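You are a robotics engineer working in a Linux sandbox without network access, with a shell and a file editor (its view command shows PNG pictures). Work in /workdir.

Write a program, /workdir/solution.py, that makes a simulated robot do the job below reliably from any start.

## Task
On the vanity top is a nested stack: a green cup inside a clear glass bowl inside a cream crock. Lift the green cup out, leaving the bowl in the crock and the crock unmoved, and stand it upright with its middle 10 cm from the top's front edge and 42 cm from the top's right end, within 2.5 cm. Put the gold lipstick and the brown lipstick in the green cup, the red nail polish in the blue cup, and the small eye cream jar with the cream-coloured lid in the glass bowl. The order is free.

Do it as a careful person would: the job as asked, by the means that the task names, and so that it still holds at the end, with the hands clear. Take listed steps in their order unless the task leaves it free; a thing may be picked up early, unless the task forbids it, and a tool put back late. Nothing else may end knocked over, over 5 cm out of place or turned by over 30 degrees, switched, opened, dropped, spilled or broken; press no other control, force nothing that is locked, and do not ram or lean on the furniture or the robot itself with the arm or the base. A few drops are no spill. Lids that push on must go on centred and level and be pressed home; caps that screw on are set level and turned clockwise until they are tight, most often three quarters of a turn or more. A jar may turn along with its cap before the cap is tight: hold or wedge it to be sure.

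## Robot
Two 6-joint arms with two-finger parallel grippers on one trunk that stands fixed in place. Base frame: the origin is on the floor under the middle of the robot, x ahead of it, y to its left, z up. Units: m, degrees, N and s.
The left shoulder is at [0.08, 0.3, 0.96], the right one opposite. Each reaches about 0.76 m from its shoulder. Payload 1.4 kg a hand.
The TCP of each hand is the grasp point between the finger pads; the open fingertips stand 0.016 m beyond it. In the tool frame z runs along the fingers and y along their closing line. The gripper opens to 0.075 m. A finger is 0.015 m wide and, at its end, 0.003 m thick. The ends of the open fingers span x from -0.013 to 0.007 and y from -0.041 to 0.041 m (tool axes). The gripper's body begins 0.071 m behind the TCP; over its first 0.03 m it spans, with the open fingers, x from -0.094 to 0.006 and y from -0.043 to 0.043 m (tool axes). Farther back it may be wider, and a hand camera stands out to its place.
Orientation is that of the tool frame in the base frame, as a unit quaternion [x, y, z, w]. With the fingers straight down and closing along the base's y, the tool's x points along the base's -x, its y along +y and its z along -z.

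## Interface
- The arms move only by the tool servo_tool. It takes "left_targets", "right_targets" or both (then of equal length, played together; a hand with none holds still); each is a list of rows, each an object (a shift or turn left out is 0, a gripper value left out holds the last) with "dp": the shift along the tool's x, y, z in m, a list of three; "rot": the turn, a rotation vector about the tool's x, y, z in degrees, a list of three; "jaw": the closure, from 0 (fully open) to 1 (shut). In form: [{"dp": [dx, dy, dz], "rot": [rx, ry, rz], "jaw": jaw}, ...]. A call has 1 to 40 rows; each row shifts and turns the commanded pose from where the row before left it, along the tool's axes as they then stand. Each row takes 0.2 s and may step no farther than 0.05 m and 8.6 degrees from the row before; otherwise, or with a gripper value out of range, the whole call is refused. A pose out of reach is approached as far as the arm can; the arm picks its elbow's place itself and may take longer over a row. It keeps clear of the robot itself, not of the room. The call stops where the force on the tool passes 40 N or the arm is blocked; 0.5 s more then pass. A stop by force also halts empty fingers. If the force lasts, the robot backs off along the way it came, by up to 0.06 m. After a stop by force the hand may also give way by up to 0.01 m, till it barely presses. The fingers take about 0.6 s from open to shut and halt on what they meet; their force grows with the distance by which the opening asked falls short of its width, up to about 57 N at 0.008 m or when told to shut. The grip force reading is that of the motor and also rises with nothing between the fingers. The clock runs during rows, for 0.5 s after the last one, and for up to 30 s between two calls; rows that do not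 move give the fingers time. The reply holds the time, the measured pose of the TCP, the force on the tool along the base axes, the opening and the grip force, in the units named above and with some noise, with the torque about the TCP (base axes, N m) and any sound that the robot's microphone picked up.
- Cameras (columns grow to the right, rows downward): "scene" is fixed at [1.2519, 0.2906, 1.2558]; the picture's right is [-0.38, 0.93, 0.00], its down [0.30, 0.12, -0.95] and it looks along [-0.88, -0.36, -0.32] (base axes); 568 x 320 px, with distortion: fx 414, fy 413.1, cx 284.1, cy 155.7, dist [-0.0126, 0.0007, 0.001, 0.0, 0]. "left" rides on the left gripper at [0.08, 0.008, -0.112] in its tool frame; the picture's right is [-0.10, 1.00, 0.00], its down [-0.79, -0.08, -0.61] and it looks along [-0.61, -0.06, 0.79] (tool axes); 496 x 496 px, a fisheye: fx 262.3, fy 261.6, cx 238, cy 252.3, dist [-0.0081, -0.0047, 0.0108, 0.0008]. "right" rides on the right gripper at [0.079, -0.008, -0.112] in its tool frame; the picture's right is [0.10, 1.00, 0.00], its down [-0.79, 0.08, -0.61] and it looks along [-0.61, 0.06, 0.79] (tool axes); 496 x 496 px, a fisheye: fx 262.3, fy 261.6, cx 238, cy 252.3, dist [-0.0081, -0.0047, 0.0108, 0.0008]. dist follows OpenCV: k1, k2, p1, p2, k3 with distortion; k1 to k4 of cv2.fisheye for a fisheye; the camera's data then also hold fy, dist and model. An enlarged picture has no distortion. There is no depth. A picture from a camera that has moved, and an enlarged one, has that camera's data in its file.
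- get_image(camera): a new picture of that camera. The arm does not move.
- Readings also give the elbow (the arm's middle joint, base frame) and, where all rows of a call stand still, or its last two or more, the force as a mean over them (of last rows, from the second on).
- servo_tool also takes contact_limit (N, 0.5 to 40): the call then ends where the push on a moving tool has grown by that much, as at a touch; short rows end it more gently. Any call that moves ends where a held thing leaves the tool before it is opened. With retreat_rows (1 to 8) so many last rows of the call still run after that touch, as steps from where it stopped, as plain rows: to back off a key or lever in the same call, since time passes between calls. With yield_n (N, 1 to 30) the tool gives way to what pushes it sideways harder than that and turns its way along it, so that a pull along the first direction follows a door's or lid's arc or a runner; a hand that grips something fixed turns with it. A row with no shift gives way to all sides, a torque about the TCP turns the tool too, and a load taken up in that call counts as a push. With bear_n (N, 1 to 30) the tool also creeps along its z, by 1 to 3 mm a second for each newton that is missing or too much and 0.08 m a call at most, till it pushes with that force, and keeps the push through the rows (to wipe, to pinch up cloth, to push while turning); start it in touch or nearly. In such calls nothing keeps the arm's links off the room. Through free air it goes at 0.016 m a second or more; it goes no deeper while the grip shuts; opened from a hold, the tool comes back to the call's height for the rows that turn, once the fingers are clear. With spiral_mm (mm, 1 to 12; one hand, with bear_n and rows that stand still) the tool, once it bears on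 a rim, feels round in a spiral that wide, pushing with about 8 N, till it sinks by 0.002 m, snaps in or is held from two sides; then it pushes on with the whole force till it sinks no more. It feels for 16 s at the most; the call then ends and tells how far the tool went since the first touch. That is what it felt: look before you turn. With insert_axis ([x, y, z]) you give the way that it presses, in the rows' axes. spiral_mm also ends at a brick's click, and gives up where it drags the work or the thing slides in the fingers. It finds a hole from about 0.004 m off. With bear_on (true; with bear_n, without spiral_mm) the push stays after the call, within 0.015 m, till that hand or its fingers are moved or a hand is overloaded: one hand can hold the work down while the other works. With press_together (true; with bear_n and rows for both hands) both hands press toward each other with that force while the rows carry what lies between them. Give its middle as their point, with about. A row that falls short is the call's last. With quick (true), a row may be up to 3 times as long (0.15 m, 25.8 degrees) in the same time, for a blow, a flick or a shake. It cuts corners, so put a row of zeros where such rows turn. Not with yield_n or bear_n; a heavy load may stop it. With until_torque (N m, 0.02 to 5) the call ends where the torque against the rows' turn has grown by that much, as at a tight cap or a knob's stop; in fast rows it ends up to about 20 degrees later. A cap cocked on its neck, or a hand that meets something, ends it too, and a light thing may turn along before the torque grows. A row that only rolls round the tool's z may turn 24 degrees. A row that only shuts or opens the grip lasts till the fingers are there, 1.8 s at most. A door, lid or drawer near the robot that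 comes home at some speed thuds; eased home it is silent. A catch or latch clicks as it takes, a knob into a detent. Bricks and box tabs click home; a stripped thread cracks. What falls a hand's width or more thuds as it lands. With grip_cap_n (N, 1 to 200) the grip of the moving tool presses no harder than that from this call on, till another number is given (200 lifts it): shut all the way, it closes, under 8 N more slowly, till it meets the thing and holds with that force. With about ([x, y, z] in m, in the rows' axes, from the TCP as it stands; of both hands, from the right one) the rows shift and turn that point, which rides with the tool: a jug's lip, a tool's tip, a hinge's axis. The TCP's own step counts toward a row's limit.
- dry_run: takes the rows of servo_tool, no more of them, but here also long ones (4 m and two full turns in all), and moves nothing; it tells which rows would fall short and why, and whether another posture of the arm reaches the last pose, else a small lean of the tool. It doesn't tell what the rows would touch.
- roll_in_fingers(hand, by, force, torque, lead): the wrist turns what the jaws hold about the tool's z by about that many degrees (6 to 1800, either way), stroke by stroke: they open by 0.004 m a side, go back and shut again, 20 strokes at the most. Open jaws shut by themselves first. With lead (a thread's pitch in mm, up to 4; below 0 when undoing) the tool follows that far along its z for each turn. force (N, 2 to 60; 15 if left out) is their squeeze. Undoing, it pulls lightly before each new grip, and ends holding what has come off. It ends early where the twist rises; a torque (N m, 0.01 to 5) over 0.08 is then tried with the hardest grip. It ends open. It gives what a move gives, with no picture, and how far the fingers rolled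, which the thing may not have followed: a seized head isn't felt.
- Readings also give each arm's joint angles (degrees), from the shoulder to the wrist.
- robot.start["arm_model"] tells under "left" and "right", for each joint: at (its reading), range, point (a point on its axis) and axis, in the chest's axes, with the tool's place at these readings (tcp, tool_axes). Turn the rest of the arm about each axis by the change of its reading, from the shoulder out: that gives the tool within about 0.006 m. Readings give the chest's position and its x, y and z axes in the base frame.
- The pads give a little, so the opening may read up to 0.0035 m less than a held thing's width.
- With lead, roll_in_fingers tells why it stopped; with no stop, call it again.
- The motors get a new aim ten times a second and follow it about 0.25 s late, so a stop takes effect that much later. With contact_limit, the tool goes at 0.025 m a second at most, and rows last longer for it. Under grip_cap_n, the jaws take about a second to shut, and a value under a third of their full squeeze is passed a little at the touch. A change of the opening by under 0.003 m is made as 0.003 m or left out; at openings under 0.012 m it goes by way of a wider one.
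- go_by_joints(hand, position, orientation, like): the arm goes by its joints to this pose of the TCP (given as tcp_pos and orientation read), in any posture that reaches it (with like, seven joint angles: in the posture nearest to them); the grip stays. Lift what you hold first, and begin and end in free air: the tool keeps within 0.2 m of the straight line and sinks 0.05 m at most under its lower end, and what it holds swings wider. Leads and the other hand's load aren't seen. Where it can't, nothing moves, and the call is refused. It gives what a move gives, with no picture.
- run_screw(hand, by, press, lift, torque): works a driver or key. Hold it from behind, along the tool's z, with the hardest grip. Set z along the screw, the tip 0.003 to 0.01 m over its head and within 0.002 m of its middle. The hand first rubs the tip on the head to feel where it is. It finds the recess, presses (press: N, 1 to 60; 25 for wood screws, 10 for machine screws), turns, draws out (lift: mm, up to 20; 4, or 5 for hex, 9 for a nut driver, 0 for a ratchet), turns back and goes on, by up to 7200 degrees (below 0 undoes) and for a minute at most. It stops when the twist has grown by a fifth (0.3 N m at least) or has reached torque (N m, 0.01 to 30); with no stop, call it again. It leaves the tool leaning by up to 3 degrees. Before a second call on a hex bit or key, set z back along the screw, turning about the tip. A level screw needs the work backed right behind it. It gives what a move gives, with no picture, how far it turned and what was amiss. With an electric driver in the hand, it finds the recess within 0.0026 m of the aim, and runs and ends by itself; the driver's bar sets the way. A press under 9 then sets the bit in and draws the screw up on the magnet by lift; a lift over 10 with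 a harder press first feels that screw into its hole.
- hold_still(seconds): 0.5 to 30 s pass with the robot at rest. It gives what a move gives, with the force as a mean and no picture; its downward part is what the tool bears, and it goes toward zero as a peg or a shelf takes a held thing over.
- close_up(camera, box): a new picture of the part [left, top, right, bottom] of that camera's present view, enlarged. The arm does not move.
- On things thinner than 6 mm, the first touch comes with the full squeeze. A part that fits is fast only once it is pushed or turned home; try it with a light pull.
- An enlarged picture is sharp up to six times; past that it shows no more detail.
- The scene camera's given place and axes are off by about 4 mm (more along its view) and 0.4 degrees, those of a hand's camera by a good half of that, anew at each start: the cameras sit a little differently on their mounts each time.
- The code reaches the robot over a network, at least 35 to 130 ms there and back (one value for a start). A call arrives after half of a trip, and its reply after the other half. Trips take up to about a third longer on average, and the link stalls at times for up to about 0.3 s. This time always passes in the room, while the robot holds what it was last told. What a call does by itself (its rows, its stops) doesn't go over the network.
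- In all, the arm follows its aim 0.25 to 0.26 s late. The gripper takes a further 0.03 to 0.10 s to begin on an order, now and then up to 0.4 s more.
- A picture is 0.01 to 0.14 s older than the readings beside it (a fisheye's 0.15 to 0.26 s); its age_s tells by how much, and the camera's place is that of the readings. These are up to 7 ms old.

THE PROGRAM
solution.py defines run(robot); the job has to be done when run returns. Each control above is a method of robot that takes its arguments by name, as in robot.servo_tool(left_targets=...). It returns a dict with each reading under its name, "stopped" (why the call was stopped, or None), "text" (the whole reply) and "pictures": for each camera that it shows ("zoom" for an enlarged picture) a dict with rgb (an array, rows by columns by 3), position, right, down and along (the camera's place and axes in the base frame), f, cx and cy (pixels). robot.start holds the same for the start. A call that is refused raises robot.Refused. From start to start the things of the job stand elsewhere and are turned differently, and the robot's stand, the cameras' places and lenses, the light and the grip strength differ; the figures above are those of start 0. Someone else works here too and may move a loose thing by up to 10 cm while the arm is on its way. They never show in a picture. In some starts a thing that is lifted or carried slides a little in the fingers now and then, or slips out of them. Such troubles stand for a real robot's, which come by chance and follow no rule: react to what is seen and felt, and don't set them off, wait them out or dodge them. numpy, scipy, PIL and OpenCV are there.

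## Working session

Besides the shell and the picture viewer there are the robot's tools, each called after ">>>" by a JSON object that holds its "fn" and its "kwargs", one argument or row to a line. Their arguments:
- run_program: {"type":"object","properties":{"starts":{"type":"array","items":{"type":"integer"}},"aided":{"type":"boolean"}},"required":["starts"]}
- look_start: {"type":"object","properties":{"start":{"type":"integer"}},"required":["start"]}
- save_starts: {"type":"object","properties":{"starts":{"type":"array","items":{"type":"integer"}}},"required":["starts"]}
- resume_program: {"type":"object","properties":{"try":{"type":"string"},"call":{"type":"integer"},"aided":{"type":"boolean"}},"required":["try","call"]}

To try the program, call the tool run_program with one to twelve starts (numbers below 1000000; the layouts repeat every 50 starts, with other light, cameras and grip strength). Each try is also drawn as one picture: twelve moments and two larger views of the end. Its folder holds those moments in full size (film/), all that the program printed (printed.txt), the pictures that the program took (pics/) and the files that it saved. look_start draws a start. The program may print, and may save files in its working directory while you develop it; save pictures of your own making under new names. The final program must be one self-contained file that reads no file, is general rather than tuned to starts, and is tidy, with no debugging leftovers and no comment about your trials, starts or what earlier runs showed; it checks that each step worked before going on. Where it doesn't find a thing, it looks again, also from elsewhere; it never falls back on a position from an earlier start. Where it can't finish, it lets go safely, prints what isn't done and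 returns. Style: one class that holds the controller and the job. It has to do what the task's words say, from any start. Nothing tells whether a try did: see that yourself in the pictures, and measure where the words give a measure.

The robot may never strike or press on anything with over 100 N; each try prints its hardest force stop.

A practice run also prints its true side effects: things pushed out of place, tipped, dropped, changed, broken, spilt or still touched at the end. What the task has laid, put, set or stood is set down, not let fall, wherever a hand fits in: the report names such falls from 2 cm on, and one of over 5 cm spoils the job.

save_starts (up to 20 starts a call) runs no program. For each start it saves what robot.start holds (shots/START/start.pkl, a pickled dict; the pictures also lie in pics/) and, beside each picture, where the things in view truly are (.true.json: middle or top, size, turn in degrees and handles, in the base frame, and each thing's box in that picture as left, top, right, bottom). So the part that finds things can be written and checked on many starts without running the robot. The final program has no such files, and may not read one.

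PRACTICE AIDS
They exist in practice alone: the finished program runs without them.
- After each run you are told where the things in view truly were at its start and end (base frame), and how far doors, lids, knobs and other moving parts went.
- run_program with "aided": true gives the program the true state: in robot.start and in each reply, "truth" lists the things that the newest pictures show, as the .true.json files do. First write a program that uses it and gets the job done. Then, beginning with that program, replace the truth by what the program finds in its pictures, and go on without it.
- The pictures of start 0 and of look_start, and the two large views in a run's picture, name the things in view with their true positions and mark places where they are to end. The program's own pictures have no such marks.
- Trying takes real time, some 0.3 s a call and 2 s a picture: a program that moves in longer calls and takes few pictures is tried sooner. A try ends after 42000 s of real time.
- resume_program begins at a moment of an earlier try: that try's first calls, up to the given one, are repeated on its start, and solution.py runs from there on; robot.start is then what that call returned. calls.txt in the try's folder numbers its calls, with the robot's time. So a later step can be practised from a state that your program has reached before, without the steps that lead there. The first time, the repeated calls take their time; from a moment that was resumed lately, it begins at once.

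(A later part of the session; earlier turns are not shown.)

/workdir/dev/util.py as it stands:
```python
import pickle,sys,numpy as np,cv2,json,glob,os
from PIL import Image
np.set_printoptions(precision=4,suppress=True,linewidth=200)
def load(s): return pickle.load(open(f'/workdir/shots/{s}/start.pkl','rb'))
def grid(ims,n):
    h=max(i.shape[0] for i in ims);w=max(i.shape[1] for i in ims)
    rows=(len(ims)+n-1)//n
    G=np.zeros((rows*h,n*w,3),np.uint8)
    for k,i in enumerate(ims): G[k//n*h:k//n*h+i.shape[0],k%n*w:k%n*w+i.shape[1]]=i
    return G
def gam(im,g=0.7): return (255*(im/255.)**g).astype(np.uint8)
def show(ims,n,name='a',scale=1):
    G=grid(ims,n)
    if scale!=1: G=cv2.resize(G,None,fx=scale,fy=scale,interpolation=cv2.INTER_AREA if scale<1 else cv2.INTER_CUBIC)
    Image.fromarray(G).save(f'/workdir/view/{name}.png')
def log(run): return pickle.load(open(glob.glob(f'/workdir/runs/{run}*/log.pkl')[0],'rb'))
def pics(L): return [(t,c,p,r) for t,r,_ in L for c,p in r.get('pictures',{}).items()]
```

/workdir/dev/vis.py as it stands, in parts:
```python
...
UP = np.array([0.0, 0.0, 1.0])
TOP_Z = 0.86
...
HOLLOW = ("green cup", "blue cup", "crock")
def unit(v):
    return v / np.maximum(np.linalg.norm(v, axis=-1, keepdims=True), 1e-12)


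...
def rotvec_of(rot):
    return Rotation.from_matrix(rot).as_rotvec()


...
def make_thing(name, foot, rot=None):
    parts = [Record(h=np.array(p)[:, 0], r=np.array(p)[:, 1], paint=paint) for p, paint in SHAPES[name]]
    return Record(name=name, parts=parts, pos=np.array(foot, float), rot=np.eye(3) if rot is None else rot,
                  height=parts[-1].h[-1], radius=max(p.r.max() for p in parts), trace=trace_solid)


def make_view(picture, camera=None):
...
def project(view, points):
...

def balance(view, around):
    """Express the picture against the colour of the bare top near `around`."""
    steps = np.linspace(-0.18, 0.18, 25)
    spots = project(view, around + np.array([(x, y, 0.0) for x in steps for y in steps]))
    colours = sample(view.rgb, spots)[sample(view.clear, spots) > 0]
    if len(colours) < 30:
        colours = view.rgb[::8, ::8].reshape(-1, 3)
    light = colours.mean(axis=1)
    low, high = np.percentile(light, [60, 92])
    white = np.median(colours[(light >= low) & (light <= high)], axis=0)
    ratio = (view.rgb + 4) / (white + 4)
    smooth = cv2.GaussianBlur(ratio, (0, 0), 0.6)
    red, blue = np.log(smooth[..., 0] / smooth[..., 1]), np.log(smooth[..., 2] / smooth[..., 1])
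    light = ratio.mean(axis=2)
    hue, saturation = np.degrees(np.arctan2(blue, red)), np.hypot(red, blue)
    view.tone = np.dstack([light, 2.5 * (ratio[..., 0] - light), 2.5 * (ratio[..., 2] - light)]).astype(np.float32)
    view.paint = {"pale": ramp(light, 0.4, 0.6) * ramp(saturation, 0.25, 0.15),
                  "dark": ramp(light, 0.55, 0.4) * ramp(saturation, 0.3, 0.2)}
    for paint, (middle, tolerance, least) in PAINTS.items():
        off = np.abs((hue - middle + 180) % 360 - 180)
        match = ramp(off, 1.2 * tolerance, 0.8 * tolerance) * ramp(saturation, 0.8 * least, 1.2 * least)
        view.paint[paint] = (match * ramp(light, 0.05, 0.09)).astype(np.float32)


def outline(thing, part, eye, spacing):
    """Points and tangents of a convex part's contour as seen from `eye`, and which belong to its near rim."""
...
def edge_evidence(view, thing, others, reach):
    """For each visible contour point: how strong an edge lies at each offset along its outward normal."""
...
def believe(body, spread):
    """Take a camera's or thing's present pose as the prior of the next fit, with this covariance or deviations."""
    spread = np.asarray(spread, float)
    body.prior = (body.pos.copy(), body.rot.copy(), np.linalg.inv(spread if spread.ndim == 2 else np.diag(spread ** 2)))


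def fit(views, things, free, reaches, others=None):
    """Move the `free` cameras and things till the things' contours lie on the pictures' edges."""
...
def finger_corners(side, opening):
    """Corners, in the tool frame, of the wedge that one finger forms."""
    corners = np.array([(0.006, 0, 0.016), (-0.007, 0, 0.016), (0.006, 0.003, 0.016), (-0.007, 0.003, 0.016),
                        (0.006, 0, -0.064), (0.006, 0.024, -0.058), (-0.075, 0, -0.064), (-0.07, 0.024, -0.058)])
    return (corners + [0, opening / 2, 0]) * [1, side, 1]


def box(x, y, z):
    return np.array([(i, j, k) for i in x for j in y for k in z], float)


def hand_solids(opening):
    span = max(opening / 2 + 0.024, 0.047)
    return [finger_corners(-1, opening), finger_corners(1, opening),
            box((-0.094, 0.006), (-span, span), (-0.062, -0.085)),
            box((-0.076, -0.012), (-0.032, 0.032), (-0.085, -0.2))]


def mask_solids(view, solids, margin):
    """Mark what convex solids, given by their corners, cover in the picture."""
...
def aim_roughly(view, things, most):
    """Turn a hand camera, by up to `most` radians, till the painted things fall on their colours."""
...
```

View /workdir/start0/pics/000_scene.png

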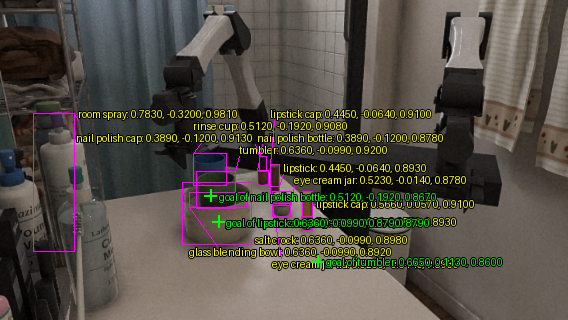

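```bash
cd /workdir/dev && cat e3.py && python -c "
from util import *
st,L=log('006_start0')
print(st['arm_model']['left'])
for t,r,c in L[:3]: print(t,[k for k in r], r['text'][:900])
p=st['pictures']['left']; print({k:v for k,v in p.items() if k!='rgb'})
print([ (t['name'],t) for t in st['truth'] if t['name'] in('tumbler','nail polish bottle')])
"; ls ../runs; python -c "import numpy,scipy,cv2;print(numpy.__version__,scipy.__version__,cv2.__version__)"
```

```text
def run(robot):
    x=X(robot); st=robot.start
    A={h:Arm(st,h) for h in('left','right')}
    T={t['name']:t for t in st['truth']}
    top=np.array(T['right vanity top']['top']); u=np.array([-.7071,-.7071,0]); v=np.array([.7071,-.7071,0]); Z=np.array([0,0,1.])
    for h in('left','right'):
        p,R=x.cmd[h]; x.move(h,p+[0,0,0.1],R,hold=0)
    x.move('right',[0.36,-0.38,1.06],toolR(-5,30)); x.move('left',[0.33,0.38,1.06],toolR(10,30))
    x.pic('scene')
    for a,b,z,half in[(0.03,0.02,0.05,0.07),(0.2,-0.02,0.05,0.07),(0.18,-0.14,0.03,0.06),(0.01,-0.13,0.03,0.06),(0.12,-0.08,0.03,0.13),(-0.14,-0.13,0.0,0.13)]:
        x.zoom_at(top+a*u+b*v+z*Z,half)
    rng=np.random.default_rng(int(st['pictures']['scene']['f']*10))
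    for h,sy in(('right',-0.3),('left',0.3)):
        n=0
        while n<9:
            tgt=top+rng.uniform(-0.1,0.2)*u+rng.uniform(-0.14,0.02)*v
            d=tgt[:2]-[0.06,sy]; az=np.degrees(np.arctan2(d[1],d[0])); r=np.linalg.norm(d)
            rr=r-rng.uniform(0.0,0.12); p=np.array([0.06+rr*d[0]/r,sy+rr*d[1]/r,rng.uniform(1.02,1.09)])
            roll=0 if n<7 else rng.choice([-90,90])
            if roll: p[2]=1.1
            R=toolR(az+rng.uniform(-15,15),rng.uniform(15,55),roll)
            if (p+R@[0.08,0,-0.112])[2]<1.015: continue
            p0,R0=x.cmd[h]; rv=Rot.from_matrix(R0.T@R).as_rotvec(); q=None; ok=True
            if np.linalg.norm(rv)>2.2: continue
            for s in np.linspace(0.1,1,10):
                q,e=A[h].ik(p0+s*(p-p0),R0@rotm(rv*s),q)
                if e>0: ok=False;break
            if not ok: continue
            n+=1; x.move(h,p,R); x.pic(h)
        x.move(h,[0.36,sy*1.25,1.08],toolR(0,30))
    x.save()
{'at': [-0.13, 26.63, 0.0, 93.22, 59.91, 90.37, -0.35], 'range': [[-148.0, 173.0], [-88.0, 118.0], [0.0, 0.0], [2.0, 175.0], [-88.0, 88.0], [2.0, 178.0], [-118.0, 118.0]], 'point': [[0.06, 0.3, -0.0409], [0.08, 0.3, 0.0], [0.08, 0.3, 0.0], [0.1983, 0.3003, 0.236], [0.4407, 0.3009, 0.1661], [0.4805, 0.301, 0.0923], [0.4411, 0.3011, 0.0568]], 'axis': [[0.0, 0.0, -1.0], [-0.0023, 1.0, 0.0], [0.0, 0.0, 0.0], [-0.0023, 1.0, 0.0], [-0.0023, 1.0, 0.0], [1.0, 0.0023, 0.0042], [-0.0042, -0.0065, 1.0]], 'slides': [False, False, False, False, False, False, False], 'tcp': [0.3977, 0.3021, -0.0744], 'tool_axes': [[-1.0, 0.0039, -0.0041], [0.0038, 1.0, 0.0065], [0.0042, 0.0065, -1.0]]}
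move ['stopped', 'text', 'time', 'left_tcp_pos', 'left_orientation', 'left_wrist_force', 'left_torque', 'left_width', 'left_grasp_force', 'left_joint angles', 'left_elbow', 'right_tcp_pos', 'right_orientation', 'right_wrist_force', 'right_torque', 'right_width', 'right_grasp_force', 'right_joint angles', 'right_elbow', "left joints allow a turn about the tool's z of", 'chest position', 'chest axes', 'truth', 'pictures'] time: 1.4
left_tcp_pos: [0.397, 0.3031, 0.9808]
left_orientation: [0.001, 1.0, 0.003, -0.004]
left_wrist_force: [-0.6, 0.3, -3.6]
left_torque: [-0.02, 0.0, 0.03]
left_width: 0.075
left_grasp_force: 0.1
left_joint angles: [-0.3, 25.0, 0.0, 73.9, 81.6, 90.4, -0.4]
left_elbow: [0.192, 0.3009, 1.1991]
right_tcp_pos: [0.3974, -0.3024, 0.8844]
right_orientation: [0.0, 1.0, -0.003, 0.001]
right_wrist_force: [0.0, -0.1, 0.1]
right_torque: [-0.03, -0.01, 0.0]
right_width: 0.075
right_grasp_force: 0.0
right_joint angles: [-0.2, 26.8, 0.0, 93.3, 59.8, 90.3, -0.2]
right_elbow: [0.1989, -0.2999, 1.196]
left joints allow a turn about the tool's z of: [120.0, -120.0]
chest position: [-0.0002, 0.0001, 0.9601]
chest axes: [[1.0, 0.0, 0.0], [0.0, 1.0, 0.0], [0.0, 0.0, 1.0]]
move ['stopped', 'text', 'time', 'left_tcp_pos', 'left_orientation', 'left_wrist_force', 'left_torque', 'left_width', 'left_grasp_force', 'left_joint angles', 'left_elbow', 'right_tcp_pos', 'right_orientation', 'right_wrist_force', 'right_torque', 'right_width', 'right_grasp_force', 'right_joint angles', 'right_elbow', "right joints allow a turn about the tool's z of", 'chest position', 'chest axes', 'truth', 'pictures'] time: 2.8
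left_tcp_pos: [0.3968, 0.3027, 0.9809]
left_orientation: [0.002, 1.0, 0.003, -0.005]
left_wrist_force: [-0.7, 0.1, -1.7]
left_torque: [0.0, -0.04, 0.02]
left_width: 0.075
left_grasp_force: 0.3
left_joint angles: [-0.2, 25.0, 0.0, 73.9, 81.7, 90.4, -0.4]
left_elbow: [0.1918, 0.3, 1.1991]
right_tcp_pos: [0.3969, -0.3018, 0.9788]
right_orientation: [-0.001, 1.0, -0.003, -0.006]
right_wrist_force: [0.0, -0.1, -2.2]
right_torque: [-0.04, -0.07, 0.0]
right_width: 0.075
right_grasp_force: 0.1
right_joint angles: [-0.1, 25.2, 0.0, 74.1, 81.4, 90.3, -0.2]
right_elbow: [0.192, -0.2999, 1.1989]
right joints allow a turn about the tool's z of: [120.0, -120.0]
chest position: [-0.0002, 0.0001, 0.9601]
chest axes: [[1.0, 0.0, 0.0], [0.0, 1.0, 0.0], [0.0, 0.0, 1.0]]
move ['stopped', 'text', 'time', 'left_tcp_pos', 'left_orientation', 'left_wrist_force', 'left_mean force', 'left_torque', 'left_width', 'left_grasp_force', 'left_joint angles', 'left_elbow', 'right_tcp_pos', 'right_orientation', 'right_wrist_force', 'right_mean force', 'right_torque', 'right_width', 'right_grasp_force', 'right_joint angles', 'right_elbow', "right joints allow a turn about the tool's z of", 'chest position', 'chest axes', 'truth', 'pictures'] time: 4.8
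left_tcp_pos: [0.3968, 0.3027, 0.981]
left_orientation: [0.002, 1.0, 0.003, -0.004]
left_wrist_force: [-1.6, 0.3, -1.9]
left_mean force: [-0.76, 0.16, -1.79]
left_torque: [0.02, -0.03, 0.0]
left_width: 0.075
left_grasp_force: 0.0
left_joint angles: [-0.2, 25.0, 0.0, 73.9, 81.7, 90.4, -0.4]
left_elbow: [0.1918, 0.3, 1.1991]
right_tcp_pos: [0.3612, -0.379, 1.0581]
right_orientation: [0.039, 0.966, -0.012, 0.254]
right_wrist_force: [2.6, 0.2, 2.6]
right_mean force: [3.53, 0.15, 3.41]
right_torque: [-0.01, 0.0, -0.04]
right_width: 0.075
right_grasp_force: 0.0
right_joint angles: [-16.2, -6.7, 0.0, 95.0, 62.6, 84.5, -10.1]
right_elbow: [0.0502, -0.2971, 1.2221]
right joints allow a turn about the tool's z of: [130.0, -110.0]
chest position: [-0.0002, 0.0001, 0.9601]
chest axes: [[1.0, 0.0, 0.0], [0.0, 1.0, 0.0], [0.0, 0.0, 1.0]]
{'position': array([0.3176, 0.3097, 0.9975]), 'right': array([0.1008, 0.9949, 0.0058]), 'down': array([ 0.7842, -0.083 ,  0.6149]), 'along': array([ 0.6123, -0.0574, -0.7885]), 'f': 262.3, 'cx': 238.0, 'cy': 252.3, 'fy': 261.6, 'dist': array([-0.0081, -0.0047,  0.0108,  0.0008]), 'model': 'fisheye', 'age_s': 0.181}
[('tumbler', {'name': 'tumbler', 'centre': [0.636, -0.099, 0.92], 'size': [0.072, 0.068, 0.095], 'yaw': -135.0, 'tilt': 0, 'foot_top_z': [0.872, 0.967]}), ('nail polish bottle', {'name': 'nail polish bottle', 'centre': [0.389, -0.12, 0.878], 'size': [0.027, 0.027, 0.036], 'yaw': -135.0, 'tilt': 0, 'foot_top_z': [0.86, 0.896]})]
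004_start0
005_start47
006_start0
006_start10
006_start5
007_start5
2.3.5 1.16.1 4.12.0
```

```bash
cd /workdir/dev && cat > mot.py <<'EOF'
JOINTS = [0, 1, 3, 4, 5, 6]
FRICTION = np.radians([0.25, 0.65, 0.8, 0.5, 0.3, 0.35])
STOP_MARGIN = np.radians([3, 3, 9, 3, 3, 3])
WIDE = 0.075
CLUTTER = Record(inward=0.38, z=1.15)


def frame(pos=(0.0, 0.0, 0.0), rot=np.eye(3)):
    pos, rot = np.asarray(pos, float), np.asarray(rot, float)
    pose = np.zeros(np.broadcast_shapes(pos.shape[:-1], rot.shape[:-2]) + (4, 4))
    pose[..., :3, :3], pose[..., :3, 3], pose[..., 3, 3] = rot, pos, 1.0
    return pose


def spun(axis, degrees):
    turns = Rotation.from_rotvec(np.outer(np.radians(degrees), np.eye(3)[axis]))
    return frame(rot=turns.as_matrix().reshape(np.shape(degrees) + (3, 3)))


def carried(pose, points):
    return points @ np.swapaxes(pose[..., :3, :3], -1, -2) + pose[..., None, :3, 3]


def pose_of(body):
    return frame(body.pos, body.rot)


def set_pose(body, pose):
    body.pos, body.rot = pose[:3, 3].copy(), pose[:3, :3].copy()
    return body


def difference(goal, pose):
    """The shift and the turn, in the base frame, that lead from `pose` to `goal`."""
    relative = goal[..., :3, :3] @ np.swapaxes(pose[..., :3, :3], -1, -2)
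    return np.concatenate([goal[..., :3, 3] - pose[..., :3, 3], rotvec_of(relative)], axis=-1)


def choices(*values):
    return [column.ravel() for column in np.meshgrid(*values, indexing="ij")]


def make_arm(start, name):
    model, chest = start["arm_model"][name], frame(start["chest position"], np.transpose(start["chest axes"]))
    points = carried(chest, np.array(model["point"])[JOINTS])
    axes = unit(np.array(model["axis"])[JOINTS] @ chest[:3, :3].T)
    twists = np.zeros((6, 4, 4))
    twists[:, :3, :3], twists[:, :3, 3] = np.cross(np.eye(3), axes[:, None]), np.cross(points, axes)
    tool = chest @ frame(model["tcp"], Rotation.from_matrix(np.transpose(model["tool_axes"])).as_matrix())
    low, high = np.radians(model["range"])[JOINTS].T
    lens = np.linalg.inv(tool) @ pose_of(make_view(start["pictures"][name]).camera)
    return Record(name=name, points=points, axes=axes, twists=twists, tool=tool, at=np.radians(model["at"])[JOINTS],
                  low=low + STOP_MARGIN, high=high - STOP_MARGIN, lens=lens, held=None,
                  errors=np.zeros(9), covariance=np.diag([0.05] * 6 + [0.004] * 3) ** 2)


def chain(arm, angles, true=True):
    """The tool's pose, its Jacobian and the joints' places at these readings: as they truly are, or as read."""
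    errors = arm.errors * true
    turned = (angles + errors[:6] - arm.at)[..., None, None]
    links = np.eye(4) + np.sin(turned) * arm.twists + (1 - np.cos(turned)) * (arm.twists @ arm.twists)
    links[..., 0, :3, 3] += errors[6:]
    for k in range(1, 6):
        links[..., k, :, :] = links[..., k - 1, :, :] @ links[..., k, :, :]
    tool = links[..., 5, :, :] @ arm.tool
    joints = (links[..., :3, :3] @ arm.points[..., None])[..., 0] + links[..., :3, 3]
    axes = (links[..., :3, :3] @ arm.axes[..., None])[..., 0]
    jacobian = np.concatenate([np.cross(axes, tool[..., None, :3, 3] - joints), axes], axis=-1)
    return tool, np.swapaxes(jacobian, -1, -2), joints


def solve(arm, poses):
    """Joint readings that truly bring the tool to each pose, and which of the poses they reach."""
    angles = np.tile(np.radians([0.0, 50.0, 70.0, 20.0, 90.0, 0.0]), (len(poses), 1))
    heading = poses[:, :2, 3] - arm.points[0, :2]
    angles[:, 0] = np.arctan2(heading[:, 1], heading[:, 0]) * arm.axes[0, 2]
    scale, open_ = np.array([1, 1, 1, 0.2, 0.2, 0.2]), np.arange(len(poses))
    for _ in range(14):
        if len(open_):
            tool, jacobian, _ = chain(arm, angles[open_])
            error, jacobian = difference(poses[open_], tool) * scale, jacobian * scale[:, None]
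            normal = np.swapaxes(jacobian, 1, 2)
            step = np.linalg.solve(normal @ jacobian + 1e-5 * np.eye(6), normal @ error[..., None])[..., 0]
            step /= np.maximum(np.abs(step).max(axis=1, keepdims=True) / 0.5, 1.0)
            angles[open_] = np.clip(angles[open_] + step, arm.low, arm.high)
            open_ = open_[np.linalg.norm(error, axis=1) > 3e-4]
    return angles, ~np.isin(np.arange(len(poses)), open_)


def hand_spheres(arm, opening):
    """Spheres (x, y, z, radius) in the tool frame that cover the fingers, the gripper and its camera."""
    share = np.linspace(0, 1, 13)[:, None, None] ** 1.5
    fingers = [(1 - share) * corners[:4] + share * corners[4:]
               for corners in (finger_corners(-1, opening), finger_corners(1, opening))]
    groups = [(np.reshape(fingers, (-1, 3)), 0.0),
              (box(np.linspace(-0.082, -0.006, 4), np.linspace(-0.036, 0.036, 5), [-0.074]), 0.013),
              (box([-0.044], [0.0], [-0.11, -0.14, -0.17, -0.2]), 0.034),
              (box(np.linspace(0.0, 0.07, 6), [arm.lens[1, 3] / 2], [-0.116]), 0.008),
              (carried(arm.lens, box([0.0], [0.0], [-0.012])), 0.019)]
    return np.vstack([np.c_[points, np.full(len(points), radius)] for points, radius in groups])


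def profile(thing):
    return np.concatenate([part.h for part in thing.parts]), np.concatenate([part.r for part in thing.parts])


def skin(thing):
    """Points on a thing's side, in its own frame."""
    h, angle = choices(np.linspace(0, thing.height, 8), np.radians(np.arange(0, 360, 36)))
    r = np.interp(h, *profile(thing))
    return np.c_[r * np.cos(angle), r * np.sin(angle), h]


def distance(points, thing):
    local = (points - thing.pos) @ thing.rot
    side = np.hypot(local[..., 0], local[..., 1]) - np.interp(local[..., 2], *profile(thing))
    if thing.name in HOLLOW:
        side = np.abs(side + HOLLOW[thing.name] / 2) - HOLLOW[thing.name] / 2
    end = np.maximum(-local[..., 2], local[..., 2] - thing.height)
    return np.hypot(np.maximum(side, 0), np.maximum(end, 0)) + np.minimum(np.maximum(side, end), 0)


def clearances(arm, angles, room):
    """How far the arm, and what it holds, stay from the room's things, the top and the clutter at its back."""
    tool, _, joints = chain(arm, angles)
    spheres = hand_spheres(arm, room.opening)
    forearm = joints[..., 3:4, :] + np.linspace(0, 1, 6)[:, None] * (joints[..., 2:3, :] - joints[..., 3:4, :])
    points = np.concatenate([carried(tool, spheres[:, :3]), forearm, carried(tool, room.load)], axis=-2)
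    radii = np.r_[spheres[:, 3], [0.04] * 6]
    free = np.maximum(CLUTTER.inward - (points - room.top.pos) @ room.top.rot[:, 0], points[..., 2] - CLUTTER.z)
    above = points[..., 2] - TOP_Z
    above[..., len(radii):] += room.landing
    for thing in room.things:
        free = np.minimum(free, distance(points, thing))
    free = np.minimum(free, above)
    return (free[..., :len(radii)] - radii).min(axis=-1), free[..., len(radii):].min(axis=-1, initial=1.0)


def strokes(poses, shifts, leans):
    """Short straight paths from each pose, along which the fingers lean forward by `leans` degrees."""
    share = np.linspace(0, 1, 5)
    return frame(shifts[..., None, :] * share[:, None]) @ poses[:, None] @ spun(1, -np.outer(leans, share))


def rate(arm, paths, room, base):
    """The cost of each path: `base`, plus what its worst moment costs in tightness and nearness to joint stops."""
    worst = np.where(np.isfinite(base), 0.0, np.inf)
    for k, stage in enumerate([0, -1] + list(range(1, paths.shape[1] - 1))):
        order = np.argsort(base + worst)[:150 if k > 1 else None]
        worst[np.setdiff1d(np.arange(len(paths)), order)] = np.inf
        live = np.flatnonzero(np.isfinite(worst))
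        angles, reached = solve(arm, paths[live, stage])
        worst[live[~reached]] = np.inf
        live, angles = live[reached], angles[reached]
        hand, load = clearances(arm, angles, room)
        strain = ((0.1 / (np.minimum(angles - arm.low, arm.high - angles) + 0.04)) ** 2).sum(axis=1)
        cost = strain + (0.012 / np.maximum(hand, 1e-4)) ** 2 + (0.012 / np.maximum(load + 0.005, 1e-4)) ** 2
        worst[live] = np.maximum(worst[live], np.where((hand > 0.002) & (load > -0.002), cost, np.inf))
    return base + worst


def route(arm, goal, room):
    """Joint waypoints to `goal` by the two detours that keep farthest from everything, or None."""
    ends = []
    rise, back, lean = choices([0.0, 0.03, 0.07, 0.12], [0.0, 0.05, 0.12], [0.0, 14.0])
    for angles in (arm.angles, goal):
        tool = chain(arm, angles)[0]
        outward = unit((tool[:3, 3] - arm.points[0]) * [1, 1, 0])
        vias, reached = solve(arm, frame(rise[:, None] * UP - back[:, None] * outward) @ tool @ spun(1, -lean))
        ends.append(np.vstack([angles, vias[1:][reached[1:]]]))

    def effort(start, end, count):
        share = np.linspace(0, 1, count + 1)[1:, None]
        gap = np.minimum(*clearances(arm, start[..., None, :] + share * (end - start)[..., None, :], room))
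        length = np.linalg.norm((end - start) * [0.6, 0.5, 0.4, 0.2, 0.2, 0.1], axis=-1)
        return length * (1 + ((0.04 / np.maximum(gap, 0.002)) ** 2 + 1e6 * (gap < -0.002)).mean(axis=-1))

    first, second = ends
    cost = effort(first[0], first, 5)[:, None] + effort(first[:, None], second, 14) + effort(second, second[0], 5)
    i, j = np.unravel_index(cost.argmin(), cost.shape)
    return [first[i], second[j], goal] if cost[i, j] < 500 else None
EOF
sed -i 's/^HOLLOW = .*/HOLLOW = {"green cup": 0.003, "blue cup": 0.003, "crock": 0.008}/' vis.py
cat > job.py <<'EOF'
GOAL = np.array([0.10, 0.42, 0.0])
# heights of the grip on the thing, the point of the pads that meets its axis, the opening before, and the force
GRIPS = {
    "green cup": Record(heights=(0.066, 0.076), pad=(-0.002, 0.0, 0.006), opening=WIDE, force=20),
    "gold lipstick": Record(heights=(0.063,), pad=(0.0, 0.0, 0.007), opening=0.046, force=20),
    "brown lipstick": Record(heights=(0.063,), pad=(0.0, 0.0, 0.007), opening=0.046, force=20),
    "nail polish": Record(heights=(0.058,), pad=(0.0, 0.0, 0.006), opening=0.042, force=20),
    "jar": Record(heights=(0.029,), pad=(0.0, 0.0, 0.005), opening=0.062, force=20),
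}
CHORES = {"nail polish": "blue cup", "green cup": None, "gold lipstick": "green cup",
          "brown lipstick": "green cup", "jar": "crock"}
FLOORS = {"green cup": 0.004, "blue cup": 0.004, "crock": 0.012}


class Trouble(Exception):
    """A step did not go as planned."""


class VanityJob:
    def __init__(self, robot):
        self.robot = robot
        self.arms = [make_arm(robot.start, name) for name in ("left", "right")]
        self.things, self.top, self.whites = {}, None, {}
        self.read(robot.start)
        for arm in self.arms:
            self.resync(arm)
            arm.seen_at = arm.angles

    # Moving the arms

    def read(self, reply):
        for arm in self.arms:
            angles = np.radians(reply[arm.name + "_joint angles"])[JOINTS]
            read = frame(reply[arm.name + "_tcp_pos"], Rotation.from_quat(reply[arm.name + "_orientation"]).as_matrix())
            tool, jacobian, _ = chain(arm, angles, true=False)
            weighted = jacobian.T * [25, 25, 25, 0.25, 0.25, 0.25]
            arm.angles = angles + np.linalg.solve(weighted @ jacobian + np.eye(6), weighted @ difference(read, tool))
            arm.opening = reply[arm.name + "_width"]

    @staticmethod
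    def resync(arm):
        arm.sent, arm.way, arm.bias = arm.angles.copy(), np.zeros(6), np.zeros(6)

    def send(self, arm, commands, jaw=None, **options):
        """Play joint commands as rows of the tool servo."""
        poses = chain(arm, np.vstack([arm.sent, commands]), true=False)[0]
        steps = np.linalg.inv(poses[:-1]) @ poses[1:]
        rows = [{"dp": step[:3, 3].tolist(), "rot": np.degrees(rotvec_of(step[:3, :3])).tolist()} for step in steps]
        if jaw is not None:
            rows[0]["jaw"] = jaw
        arm.sent = np.array(commands[-1])
        for k in range(0, len(rows), 40):
            reply = self.robot.servo_tool(**{arm.name + "_targets": rows[k:k + 40]}, **options)
            self.read(reply)
            if reply["stopped"] or "out of reach" in reply["text"]:
                self.resync(arm)
                raise Trouble(f"the {arm.name} arm stopped: {reply['stopped'] or 'out of reach'}")

    def drive(self, arm, path, pace=0.025):
        """Follow joint waypoints, leading each joint by what its friction holds back."""
        commands, here, lead = [], arm.angles, arm.sent - arm.angles
        for goal in path:
            move = goal - here
            way = np.where(np.abs(move) > 0.0015, np.sign(move), arm.way)
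            lead = np.where((way != arm.way) | (np.abs(move) > 0.03), arm.bias + way * FRICTION, lead)
            lead = np.clip(lead, arm.bias - 2.2 * FRICTION, arm.bias + 2.2 * FRICTION)
            tools = chain(arm, np.linspace(here, goal, 9))[0]
            stride = np.linalg.norm(difference(tools[1:], tools[:-1]).reshape(-1, 2, 3), axis=2).max(axis=0)
            count = int(np.ceil(8 * max(stride[0] / pace, stride[1] / 0.1, 0.01)))
            commands += list(np.linspace(here, goal, count + 1)[1:] + lead)
            here, arm.way = goal, way
        start = arm.angles
        self.send(arm, np.clip(commands + commands[-1:] * 2, arm.low - 0.04, arm.high + 0.04))
        surplus = arm.sent - arm.angles - arm.way * FRICTION - arm.bias
        arm.bias += 0.3 * np.clip(surplus, -0.01, 0.01) * (np.abs(arm.angles - start) > 0.01)

    def settle(self, arm, pose, tolerance=0.0015):
        """Nudge the tool onto a pose, chiefly with the wrist, whose steps are finest."""
        for _ in range(6):
            tool, jacobian, _ = chain(arm, arm.angles)
            error = difference(pose, tool)
            if np.linalg.norm(error[:3] @ tool[:3, :3] * [1, 1.5, 0.6]) < tolerance:
                break
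            weighted = jacobian.T * [1, 1, 1, 0.003, 0.003, 0.003]
            step = np.linalg.solve(weighted @ jacobian + np.diag([0.2, 0.01, 0.01, 0.001, 0.001, 0.003]), weighted @ error)
            self.drive(arm, [arm.angles + step])

    def slide(self, arm, poses, pace=0.008):
        angles, reached = solve(arm, poses)
        if np.linalg.norm(difference(poses, chain(arm, angles)[0])[:, :3], axis=1).max() > 0.004:
            raise Trouble(f"the {arm.name} arm can't reach far enough")
        self.drive(arm, angles, pace)

    def jaws(self, arm, opening, force=200):
        self.send(arm, [arm.sent] * (7 if opening == 0 else 3), jaw=1 - opening / WIDE, grip_cap_n=force)

    def room(self, opening, without=(), load=None, landing=0.0):
        things = [thing for thing in self.things.values() if not any(thing is other for other in without)]
        return Record(opening=opening, things=things, top=self.top, landing=landing,
                      load=np.zeros((0, 3)) if load is None else load)

    def room_for(self, arm):
        if arm.held is None:
            return self.room(arm.opening)
        return self.room(arm.opening, self.with_contents(arm.held), carried(arm.in_hand, skin(arm.held)))

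    def with_contents(self, thing):
        return [thing] + [other for other in self.things.values() if other.within is thing]

    def travel(self, arm, goal):
        if np.abs(goal - arm.angles).max() > 0.05:
            path = route(arm, goal, self.room_for(arm))
            if path is None:
                raise Trouble(f"no free way for the {arm.name} arm")
            self.drive(arm, path)

    def parked(self, arm):
        side = np.sign(arm.points[0, 1])
        return solve(arm, (frame([0.34, 0.39 * side, 1.07]) @ spun(2, 10.0 * side) @ spun(1, 148.0))[None])[0][0]

    def clear_hands(self):
        for arm in self.arms:
            tool = chain(arm, arm.angles)[0]
            self.slide(arm, strokes(tool[None], 0.1 * UP, [4.0])[0, 1:], pace=0.025)
            self.drive(arm, [self.parked(arm)])

    # Seeing

    def hand_view(self, arm):
        """A picture from the hand, with the camera's pose as the arm's model expects it."""
        view = make_view(self.robot.get_image(camera=arm.name)["pictures"][arm.name])
        camera = view.camera
        drift = 0.003 + 0.01 * np.abs(arm.angles - arm.seen_at)
        arm.covariance, arm.seen_at = arm.covariance + np.diag(np.r_[drift, [0.0005] * 3] ** 2), arm.angles
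        tool, jacobian, _ = chain(arm, arm.angles)
        set_pose(camera, tool @ arm.lens)
        view.jacobian = np.c_[jacobian, np.eye(6, 3)]
        view.jacobian[:3] += np.cross(view.jacobian[3:].T, camera.pos - tool[:3, 3]).T
        view.spread = view.jacobian @ arm.covariance @ view.jacobian.T + np.diag([3e-4] * 3 + [1e-3] * 3) ** 2
        believe(camera, view.spread)
        mask_solids(view, [carried(tool, solid) for solid in hand_solids(arm.opening)], 5)
        view.white = self.whites.setdefault(arm.name, white_of(view, self.things["crock"].pos))
        balance(view)
        return view

    def learn(self, arm, view):
        """Correct the arm's model by where the picture put its camera."""
        gain = arm.covariance @ view.jacobian.T @ np.linalg.inv(view.spread)
        arm.errors = arm.errors + gain @ difference(pose_of(view.camera), frame(*view.camera.prior[:2]))
        arm.covariance = arm.covariance - gain @ (view.spread - view.camera.covariance) @ gain.T

    def look(self, arm, *wanted):
        view = self.hand_view(arm)
        things = list(self.things.values())
        if arm.held:
            self.check_hold(arm, view)
            things = self.room_for(arm).things
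        doubt = np.sqrt(np.trace(view.spread[3:, 3:]))
        if doubt > 0.03:
            aim_roughly(view, things, min(2.5 * doubt, 0.16))
        fit([view], things, [view.camera], [24, 16, 10, 6] if doubt > 0.03 else [10, 6])
        for thing in wanted:
            believe(thing, [0.003, 0.003, 1e-5, 1e-5, 1e-5, 1e-5])
        fit([view], things, [view.camera, *wanted], [8, 5, 4, 3])
        self.learn(arm, view)
        return view

    def check_hold(self, arm, view):
        """Find how the held thing lies in the fingers, then leave it out of the picture."""
        thing = set_pose(arm.held, arm.in_hand)
        own = Record(**{**vars(view), "camera": set_pose(Record(), arm.lens)})
        believe(thing, [0.004, 0.002, 0.004, 0.05, 0.15, 0.05])
        fit([own], [thing], [thing], [20, 12, 8, 5, 3, 3])
        arm.in_hand = pose_of(thing)
        set_pose(thing, chain(arm, arm.angles)[0] @ arm.in_hand)
        mask_solids(view, [carried(pose_of(thing), skin(thing))], 4)

    # Planning

    def destination(self, thing):
        vessel = self.things.get(CHORES[thing.name])
        return vessel.pos + FLOORS[vessel.name] * UP if vessel else self.top.pos + self.top.rot @ GOAL

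    def plan_release(self, arm, thing, hold):
        """The cheapest way down to the thing's destination with this hold (the tool's pose in the thing's frame)."""
        vessel, spot = self.things.get(CHORES[thing.name]), self.destination(thing)
        ahead = unit(np.cross(hold[:3, 1], UP))
        hold = frame(rot=[ahead, np.cross(UP, ahead), UP]) @ hold
        outward = spot - arm.points[0]
        shared = list(CHORES.values()).count(CHORES[thing.name]) > 1
        offsets = np.array([(0.0115, 0, 0), (-0.0115, 0, 0), (0.008, 0.008, 0), (0.008, -0.008, 0), (-0.008, 0.008, 0),
                            (-0.008, -0.008, 0)] if shared else [(0, 0, 0), (0.005, 0, 0)] if vessel else [(0, 0, 0)])
        swing, tilt, lean, drop, k = choices(
            np.arange(-30, 31, 10), (-7, 0, 7, 14) if vessel else (0, 3), (0, 12),
            (0.003, 0.009, 0.015, 0.022, 0.03) if vessel else (0.0,), range(len(offsets)))
        lift = drop + profile(thing)[1][0] * np.abs(np.sin(np.radians(tilt)))
        heading = spun(2, np.degrees(np.arctan2(outward[1], outward[0])) + swing)
        poses = frame(spot + lift[:, None] * UP) @ heading @ frame(offsets[k]) @ spun(1, -tilt) @ hold
        rise = vessel.height - FLOORS[vessel.name] + 0.016 - drop if vessel else 0.025 + drop
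        paths = strokes(poses, rise[:, None] * UP, lean)
        base = (swing / 40) ** 2 + (tilt / (8 if vessel else 2)) ** 2 + (lean / 12) ** 2 + (drop / 0.012) ** 2 + 3 * (drop > 0.017)
        width = 2 * np.interp(hold[2, 3], *profile(thing))
        room = self.room(min(width + 0.008, WIDE), self.with_contents(thing), carried(np.linalg.inv(hold), skin(thing)), 0.02)
        cost = rate(arm, paths, room, base)
        best = cost.argmin()
        return Record(cost=cost[best], path=frame(-spot) @ paths[best], note=(swing[best], tilt[best], lean[best], drop[best], offsets[k[best]]))

    def plan_grasp(self, thing):
        """The arm, the way in and the way up that suit both the picking up and the setting down."""
        grip, others = GRIPS[thing.name], self.with_contents(thing)
        rise = (thing.within.pos[2] + thing.within.height - thing.pos[2] if thing.within else 0.01) + 0.014
        spin, lean = choices(np.arange(0, 360, 5), (0, 10))
        options = []
        for arm in self.arms:
            for pitch, height in zip(*choices(np.arange(10, 81, 4), grip.heights)):
                hold = frame(height * UP) @ spun(1, 180.0 - pitch) @ frame(-np.array(grip.pad))
                poses = pose_of(thing) @ spun(2, spin) @ hold
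                inward, upward = strokes(poses, -0.05 * poses[:, :3, 2], 0 * lean), strokes(poses, rise * UP, lean)
                outward = unit((thing.pos - arm.points[0]) * [1, 1, 0])
                facing = np.cross(poses[:, :3, 1], UP) @ outward
                base = np.where(facing > 0.5, (pitch / 55) ** 2 + (lean / 10) ** 2 + 4 * (1 - facing), np.inf)
                cost = rate(arm, inward, self.room(grip.opening, others), base)
                load = carried(np.linalg.inv(hold), skin(thing))
                cost = rate(arm, upward, self.room(2 * thing.radius, others, load, 0.02), cost)
                best = cost.argmin()
                options.append(Record(cost=cost[best], arm=arm, hold=hold, inward=frame(-thing.pos) @ inward[best],
                                      upward=frame(-thing.pos) @ upward[best], note=(pitch, height, np.degrees(np.arccos(facing[best])).round(), lean[best])))
        chosen, least = None, np.inf
        for option in sorted(options, key=lambda option: option.cost):
            if option.cost + 1 < least:
                option.release = self.plan_release(option.arm, thing, option.hold)
                if option.cost + option.release.cost < least:
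                    chosen, least = option, option.cost + option.release.cost
        if chosen is None:
            raise Trouble(f"no way to carry the {thing.name}")
        return chosen

    # Handling

    def pick(self, thing):
        plan, grip = self.plan_grasp(thing), GRIPS[thing.name]
        arm = plan.arm
        for other in self.arms:
            if other is not arm:
                self.travel(other, self.parked(other))
        self.jaws(arm, grip.opening)
        self.travel(arm, solve(arm, frame(thing.pos) @ plan.inward[-1:])[0][0])
        self.look(arm, thing)
        self.slide(arm, frame(thing.pos) @ plan.inward[[4, 3, 2]])
        self.look(arm, thing)
        self.settle(arm, frame(thing.pos) @ plan.inward[2])
        self.slide(arm, frame(thing.pos) @ plan.inward[[1, 0]], 0.005)
        self.look(arm, thing)
        self.settle(arm, frame(thing.pos) @ plan.inward[0])
        self.jaws(arm, 0.0, grip.force)
        arm.held, thing.within = thing, None
        arm.in_hand = np.linalg.inv(chain(arm, arm.angles)[0]) @ pose_of(thing)
        self.slide(arm, frame(thing.pos) @ plan.upward[1:])
        self.look(arm)
        return arm

    def put(self, arm):
        thing = arm.held
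        vessel = self.things.get(CHORES[thing.name])
        wanted = [vessel] if vessel else []
        plan = self.plan_release(arm, thing, np.linalg.inv(arm.in_hand))
        self.travel(arm, solve(arm, frame(self.destination(thing)) @ plan.path[-1:])[0][0])
        self.look(arm, *wanted)
        plan = self.plan_release(arm, thing, np.linalg.inv(arm.in_hand))
        self.slide(arm, frame(self.destination(thing)) @ plan.path[-1:])
        self.settle(arm, frame(self.destination(thing)) @ plan.path[-1], 0.003)
        self.slide(arm, frame(self.destination(thing)) @ plan.path[[3, 2, 1]])
        self.look(arm, *wanted)
        self.slide(arm, frame(self.destination(thing)) @ plan.path[:1], 0.005)
        self.settle(arm, frame(self.destination(thing)) @ plan.path[0], 0.002)
        self.jaws(arm, min(arm.opening + 0.01, WIDE))
        tool = chain(arm, arm.angles)[0]
        foot = (tool @ arm.in_hand)[:3, 3]
        set_pose(thing, frame([foot[0], foot[1], self.destination(thing)[2]]))
        arm.held, thing.within = None, vessel
        if vessel:
            self.slide(arm, frame(self.destination(thing)) @ plan.path[1:4])
        else:
            self.slide(arm, strokes(tool[None], -0.06 * tool[:3, 2], [0.0])[0, 1:])
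        self.look(arm)
EOF
python - <<'EOF'
import re
s=open('vis.py').read()
s=s.replace('''def balance(view, around):
    """Express the picture against the colour of the bare top near `around`."""
''','''def white_of(view, around):
    """The colour of the bare top near `around`."""
''')
s=s.replace('''    white = np.median(colours[(light >= low) & (light <= high)], axis=0)
    ratio = (view.rgb + 4) / (white + 4)
''','''    return np.median(colours[(light >= low) & (light <= high)], axis=0)


def balance(view):
    """Express the picture against the top's white, as tones for edges and as a likelihood of each paint."""
    ratio = (view.rgb + 4) / (view.white + 4)
''')
s=s.replace("for p in parts), trace=trace_solid)","for p in parts), trace=trace_solid, within=None)")
open('vis.py','w').write(s)
EOF
cat > dbg.py <<'EOF'


# ---- debug harness ----
import pickle, time, traceback
np.set_printoptions(precision=4, suppress=True, linewidth=200)
_LOG = open('log.txt', 'w'); _DATA = []; _T0 = time.time()
def say(*a): print(*a, file=_LOG, flush=True)
NAMES={'tumbler':'green cup','rinse cup':'blue cup','nail polish bottle':'nail polish','eye cream jar':'jar','salt crock':'crock'}
def true_things(truth):
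    out={};top=[np.array(t['top']) for t in truth if t['name']=='right vanity top'][0]
    for t in truth:
        n=NAMES.get(t['name'])
        if t['name']=='lipstick': n='gold lipstick' if t['centre'][0]>top[0]-0.13 else 'brown lipstick'
        if n: out[n]=make_thing(n,t['centre'][:2]+[t['foot_top_z'][0]])
    if 'green cup' in out: out['green cup'].within=out['crock']
    u=np.array([-1,-1,0])/2**.5; v=np.array([1,-1,0])/2**.5
    return out,Record(pos=top+0.28*u-0.21*v,rot=np.array([v,-u,UP]).T,trace=trace_top,parts=[])
class Spy:
    def __init__(s,r): s.r=r; s.start=r.start; s.Refused=r.Refused; s.n=0; s.last=r.start; s.truth=None
    def __getattr__(s,k):
        def f(**kw):
            res=getattr(s.r,k)(**kw); s.n+=1
            if 'left_width' in res: s.last=res
            if res.get('pictures'): s.truth=res.get('truth')
            if res.get('stopped') or 'sound' in res.get('text','') or 'heard' in res.get('text',''): say('   !!',s.n,res.get('stopped'),[l for l in res['text'].split('\n') if not l.startswith(('left','right','chest','truth'))])
            _DATA.append((k,kw,res)); return res
        return f
def mm(v): return (np.asarray(v)*1000).round(1).tolist()
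def overlay(view,things,extra=()):
    im=(255*(np.clip(view.rgb,0,255)/255)**0.8).astype(np.uint8)
    cs,_=cv2.findContours(view.clear,cv2.RETR_LIST,cv2.CHAIN_APPROX_SIMPLE); cv2.drawContours(im,cs,-1,(255,0,255),1)
    for t in things:
        e=edge_evidence(view,t,[o for o in things if o.parts],2)
        if e is None: continue
        ok=(e.strength*(abs(e.where)<1.5)).sum(1)>0.2
        for p,o in zip(project(view,e.points),ok): cv2.circle(im,tuple(np.round(p*16).astype(int)),14,(0,255,0) if o else (255,0,0),-1,cv2.LINE_AA,4)
    for p in extra: cv2.circle(im,tuple(np.round(p*16).astype(int)),12,(255,255,0),-1,cv2.LINE_AA,4)
    return im
EOF
cat > x1.py <<'EOF'
class Dbg(VanityJob):
    k=0
    def drive(s,arm,path,pace=0.025):
        a0=arm.angles.copy(); super().drive(arm,path,pace)
        t=chain(arm,arm.angles)[0]; e=difference(t,chain(arm,path[-1])[0])
        say('  drive',s.robot.n,arm.name[0],'err(tool)',mm(e[:3]@t[:3,:3]),'dq',np.degrees(path[-1]-a0).round(1).tolist(),'eq',np.degrees(arm.angles-path[-1]).round(2).tolist(),'F',s.robot.last[arm.name+'_wrist_force'])
    def jaws(s,arm,o,force=200):
        super().jaws(arm,o,force); say('  jaws',s.robot.n,o,'->',arm.opening,s.robot.last[arm.name+'_grasp_force'])
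    def settle(s,arm,pose,tolerance=0.0015):
        n=s.robot.n; super().settle(arm,pose,tolerance); t=chain(arm,arm.angles)[0]; e=difference(t,pose)
        say(' settle',s.robot.n-n,mm(e[:3]@t[:3,:3]),np.degrees(e[3:]).round(1))
    def look(s,arm,*w):
        b=chain(arm,arm.angles)[0]; v=super().look(arm,*w); t=chain(arm,arm.angles)[0]; e=difference(t,b); s.k+=1
        th=[x for x in s.things.values() if x is not arm.held]; ex=()
        say('look',s.k,'call',s.robot.n,arm.name,'jump',mm(e[:3]),np.degrees(e[3:]).round(2),'sd',mm(np.sqrt(np.diag(v.camera.covariance))[:3]),[(x.name,mm(x.pos)) for x in w],'errs',np.degrees(arm.errors[:6]).round(1),mm(arm.errors[6:]))
        if arm.held:
            h=np.linalg.inv(arm.in_hand); say('   hold tcp',mm(h[:3,3]),'axis in tool',arm.in_hand[:3,2].round(3),'foot',mm(arm.in_hand[:3,3]),'world',mm(arm.held.pos),arm.held.rot[:,2].round(2),'w',arm.opening)
            ex=np.vstack([project(v,outline(arm.held,p,v.camera.pos,0.004)[0]) for p in arm.held.parts])
        if s.robot.truth: say('   truth',[(x['name'][:9],x['centre'],x['foot_top_z'][0],x['tilt']) for x in s.robot.truth if 'centre' in x and (x['name'],x['centre']) not in s.known and 'cap' not in x['name'] and 'lid' not in x['name']]); s.known+=[(x['name'],x.get('centre')) for x in s.robot.truth]
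        cv2.imwrite(f'v{s.k:02d}.jpg',overlay(v,th,ex)[...,::-1]); return v
    def plan_grasp(s,thing):
        t=time.time(); p=super().plan_grasp(thing); say('PLAN',thing.name,p.arm.name,round(p.cost,1),np.array(p.note),round(p.release.cost,1),np.hstack(p.release.note),round(time.time()-t,1),'s'); return p
def run(robot):
    j=Dbg(Spy(robot)); j.known=[(x['name'],x.get('centre')) for x in robot.start['truth']]
    try:
        j.things,j.top=true_things(robot.start['truth'])
        j.clear_hands()
        for arm in j.arms:
            side=np.sign(arm.points[0,1]); d=j.things['jar'].pos-arm.points[0]; az=np.degrees(np.arctan2(d[1],d[0]))
            P=frame(arm.points[0]*[1,1,0]+1.08*UP)@spun(2,az)@frame([0.42,0,0])@spun(1,180-28.)
            j.travel(arm,solve(arm,P[None])[0][0]); j.look(arm); j.travel(arm,j.parked(arm))
        for n in CHORES:
            j.put(j.pick(j.things[n]))
        for arm in j.arms: j.travel(arm,j.parked(arm))
    except Exception: say(traceback.format_exc())
    pickle.dump((robot.start,_DATA),open('log.pkl','wb'))
EOF
cat > build.sh <<'EOF'
#!/bin/bash
cd /workdir/dev
( cat vis.py; echo; echo; cat mot.py; echo; echo; cat job.py ) > core.py
if [ -n "$1" ]; then cat core.py dbg.py $1 > ../solution.py; else cp core.py ../solution.py; fi
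cat core.py dbg.py | sed "s#open('log.txt', 'w')#open('/dev/stdout','a')#" > lib.py
EOF
chmod +x build.sh; ./build.sh x1.py
cat > p1.py <<'EOF'
from lib import *
from util import load
import sys
class R:
    def __init__(s,st): s.start=st
for s in map(int,sys.argv[1:]):
    st=load(s); j=VanityJob(R(st))
    tr=json=__import__('json').load(open(__import__('glob').glob(f'/workdir/shots/{s}/pics/*scene.true.json')[0]))
    j.things,j.top=true_things(tr if isinstance(tr,list) else tr['things'])
    print('start',s,j.top.pos,len(j.things))
    for n in CHORES:
        t=time.time(); th=j.things[n]
        try: p=j.plan_grasp(th)
        except Trouble as e: print(e); continue
        print(' ',n,p.arm.name,round(p.cost,1),np.array(p.note),round(p.release.cost,1),np.hstack(p.release.note),round(time.time()-t,1),'s')
        d=j.destination(th); r=frame(d)@p.release.path[0]
        ahead=unit(np.cross(p.hold[:3,1],UP)); f=(r@np.linalg.inv(p.hold))[:3,3]
        set_pose(th,frame([f[0],f[1],d[2]])); th.within=j.things.get(CHORES[n])
EOF
python p1.py 0 10
```

```text
start 0 [ 0.2965 -0.1135  0.86  ] 7
  nail polish right 0.7 [30.     0.058  1.     0.   ] 4.1 [0.    0.    0.    0.015 0.    0.    0.   ] 2.7 s
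  green cup left 4.0 [62.     0.076 15.    10.   ] 0.4 [0. 0. 0. 0. 0. 0. 0.] 1.2 s
  gold lipstick left 0.9 [38.     0.063  1.     0.   ] 7.2 [ 0.      7.     12.      0.015   0.0115  0.      0.    ] 3.0 s
  brown lipstick left 1.2 [50.     0.063  2.     0.   ] 14.9 [ 0.      0.      0.      0.03   -0.0115  0.      0.    ] 3.9 s
  jar right 2.0 [46.     0.029  2.     0.   ] 3.1 [-20.      0.      0.      0.015   0.005   0.      0.   ] 1.7 s
start 10 [ 0.3675 -0.0425  0.86  ] 7
  nail polish right 0.8 [34.     0.058  2.     0.   ] 4.3 [0.    0.    0.    0.015 0.    0.    0.   ] 2.5 s
  green cup left 7.9 [66.     0.076  7.    10.   ] 0.4 [0. 0. 0. 0. 0. 0. 0.] 0.9 s
  gold lipstick left 1.2 [50.     0.063  2.     0.   ] 11.5 [ 0.      7.     12.      0.022   0.0115  0.      0.    ] 2.0 s
  brown lipstick left 1.9 [62.     0.063  2.     0.   ] 18.6 [ 0.      0.      0.      0.03   -0.0115  0.      0.    ] 3.2 s
  jar right 2.8 [54.     0.029  1.     0.   ] 10.3 [-10.      7.     12.      0.022   0.005   0.      0.   ] 1.0 s
```

>>> {"fn": "run_program", "kwargs": {
  "starts": [0],
  "aided": true
}}

```text
start 0: the program ran to its end; ended at 25 s after 9 calls; force stops 0; side effects: none; picture: runs/008_start0/film.png
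truly, at the start (base frame, m): tumbler middle [0.636, -0.099, 0.92], turned -135.0 degrees; right vanity top top [0.643, -0.064, 0.86], turned -135.0 degrees; eye cream jar middle [0.523, -0.014, 0.878], turned -135.0 degrees; glass blending bowl middle [0.636, -0.099, 0.892], turned -135.0 degrees; lipstick middle [0.566, 0.057, 0.893], turned -135.0 degrees; nail polish bottle middle [0.389, -0.12, 0.878], turned -135.0 degrees; rinse cup middle [0.512, -0.192, 0.908], turned 76.0 degrees; lipstick middle [0.445, -0.064, 0.893], turned -135.0 degrees; nail polish cap middle [0.389, -0.12, 0.913], turned -135.0 degrees; lipstick cap middle [0.445, -0.064, 0.91], turned -135.0 degrees; lipstick cap middle [0.566, 0.057, 0.91], turned -135.0 degrees; salt crock middle [0.636, -0.099, 0.898], turned -135.0 degrees; eye cream jar lid middle [0.523, -0.014, 0.893], turned -135.0 degrees; right vanity drawer middle [0.568, -0.105, 0.705], slid to 0.0 (shut 0.0, open 0.328); right tip-out tray middle [0.734, 0.277, 0.717], turned to -0.0 degrees (shut 0.0, open 40.0); room spray middle [0.783, -0.32, 0.981], turned -175.0 degrees
truly, at the end (base frame, m): tumbler middle [0.636, -0.099, 0.92], turned -135.0 degrees; right vanity top top [0.643, -0.064, 0.86], turned -135.0 degrees; eye cream jar middle [0.523, -0.014, 0.878], turned -135.0 degrees; glass blending bowl middle [0.636, -0.099, 0.892], turned -135.0 degrees; lipstick middle [0.566, 0.057, 0.893], turned -135.0 degrees; nail polish bottle middle [0.389, -0.12, 0.878], turned -135.0 degrees; rinse cup middle [0.512, -0.192, 0.908], turned 76.0 degrees; lipstick middle [0.445, -0.064, 0.893], turned -135.0 degrees; lipstick cap middle [0.445, -0.064, 0.91], turned -135.0 degrees; nail polish cap middle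 [0.389, -0.12, 0.913], turned -135.0 degrees; eye cream jar lid middle [0.523, -0.014, 0.893], turned -135.0 degrees; lipstick cap middle [0.566, 0.057, 0.91], turned -135.0 degrees; salt crock middle [0.636, -0.099, 0.898], turned -135.0 degrees; right vanity drawer middle [0.568, -0.105, 0.705], slid to 0.0 (shut 0.0, open 0.328); room spray button middle [0.783, -0.32, 1.114], slid to -0.0 (shut 0.0, open 0.003); detangler spray button middle [0.82, -0.257, 1.108], slid to -0.0 (shut 0.0, open 0.006)
truly, parts that move: right vanity drawer slides from 0 (shut) to 328 (open) mm: 0 at the start, 0 to 0 on the way, 0 at the end; right tip-out tray turns from 0 (shut) to 40 (open) degrees: -0 at the start, -0 to -0 on the way, -0 at the end; room spray button slides from 0 (shut) to 3 (open) mm: -0 at the start, -0 to -0 on the way, -0 at the end; detangler spray button slides from 0 (shut) to 6 (open) mm: -0 at the start, -0 to -0 on the way, -0 at the end
```

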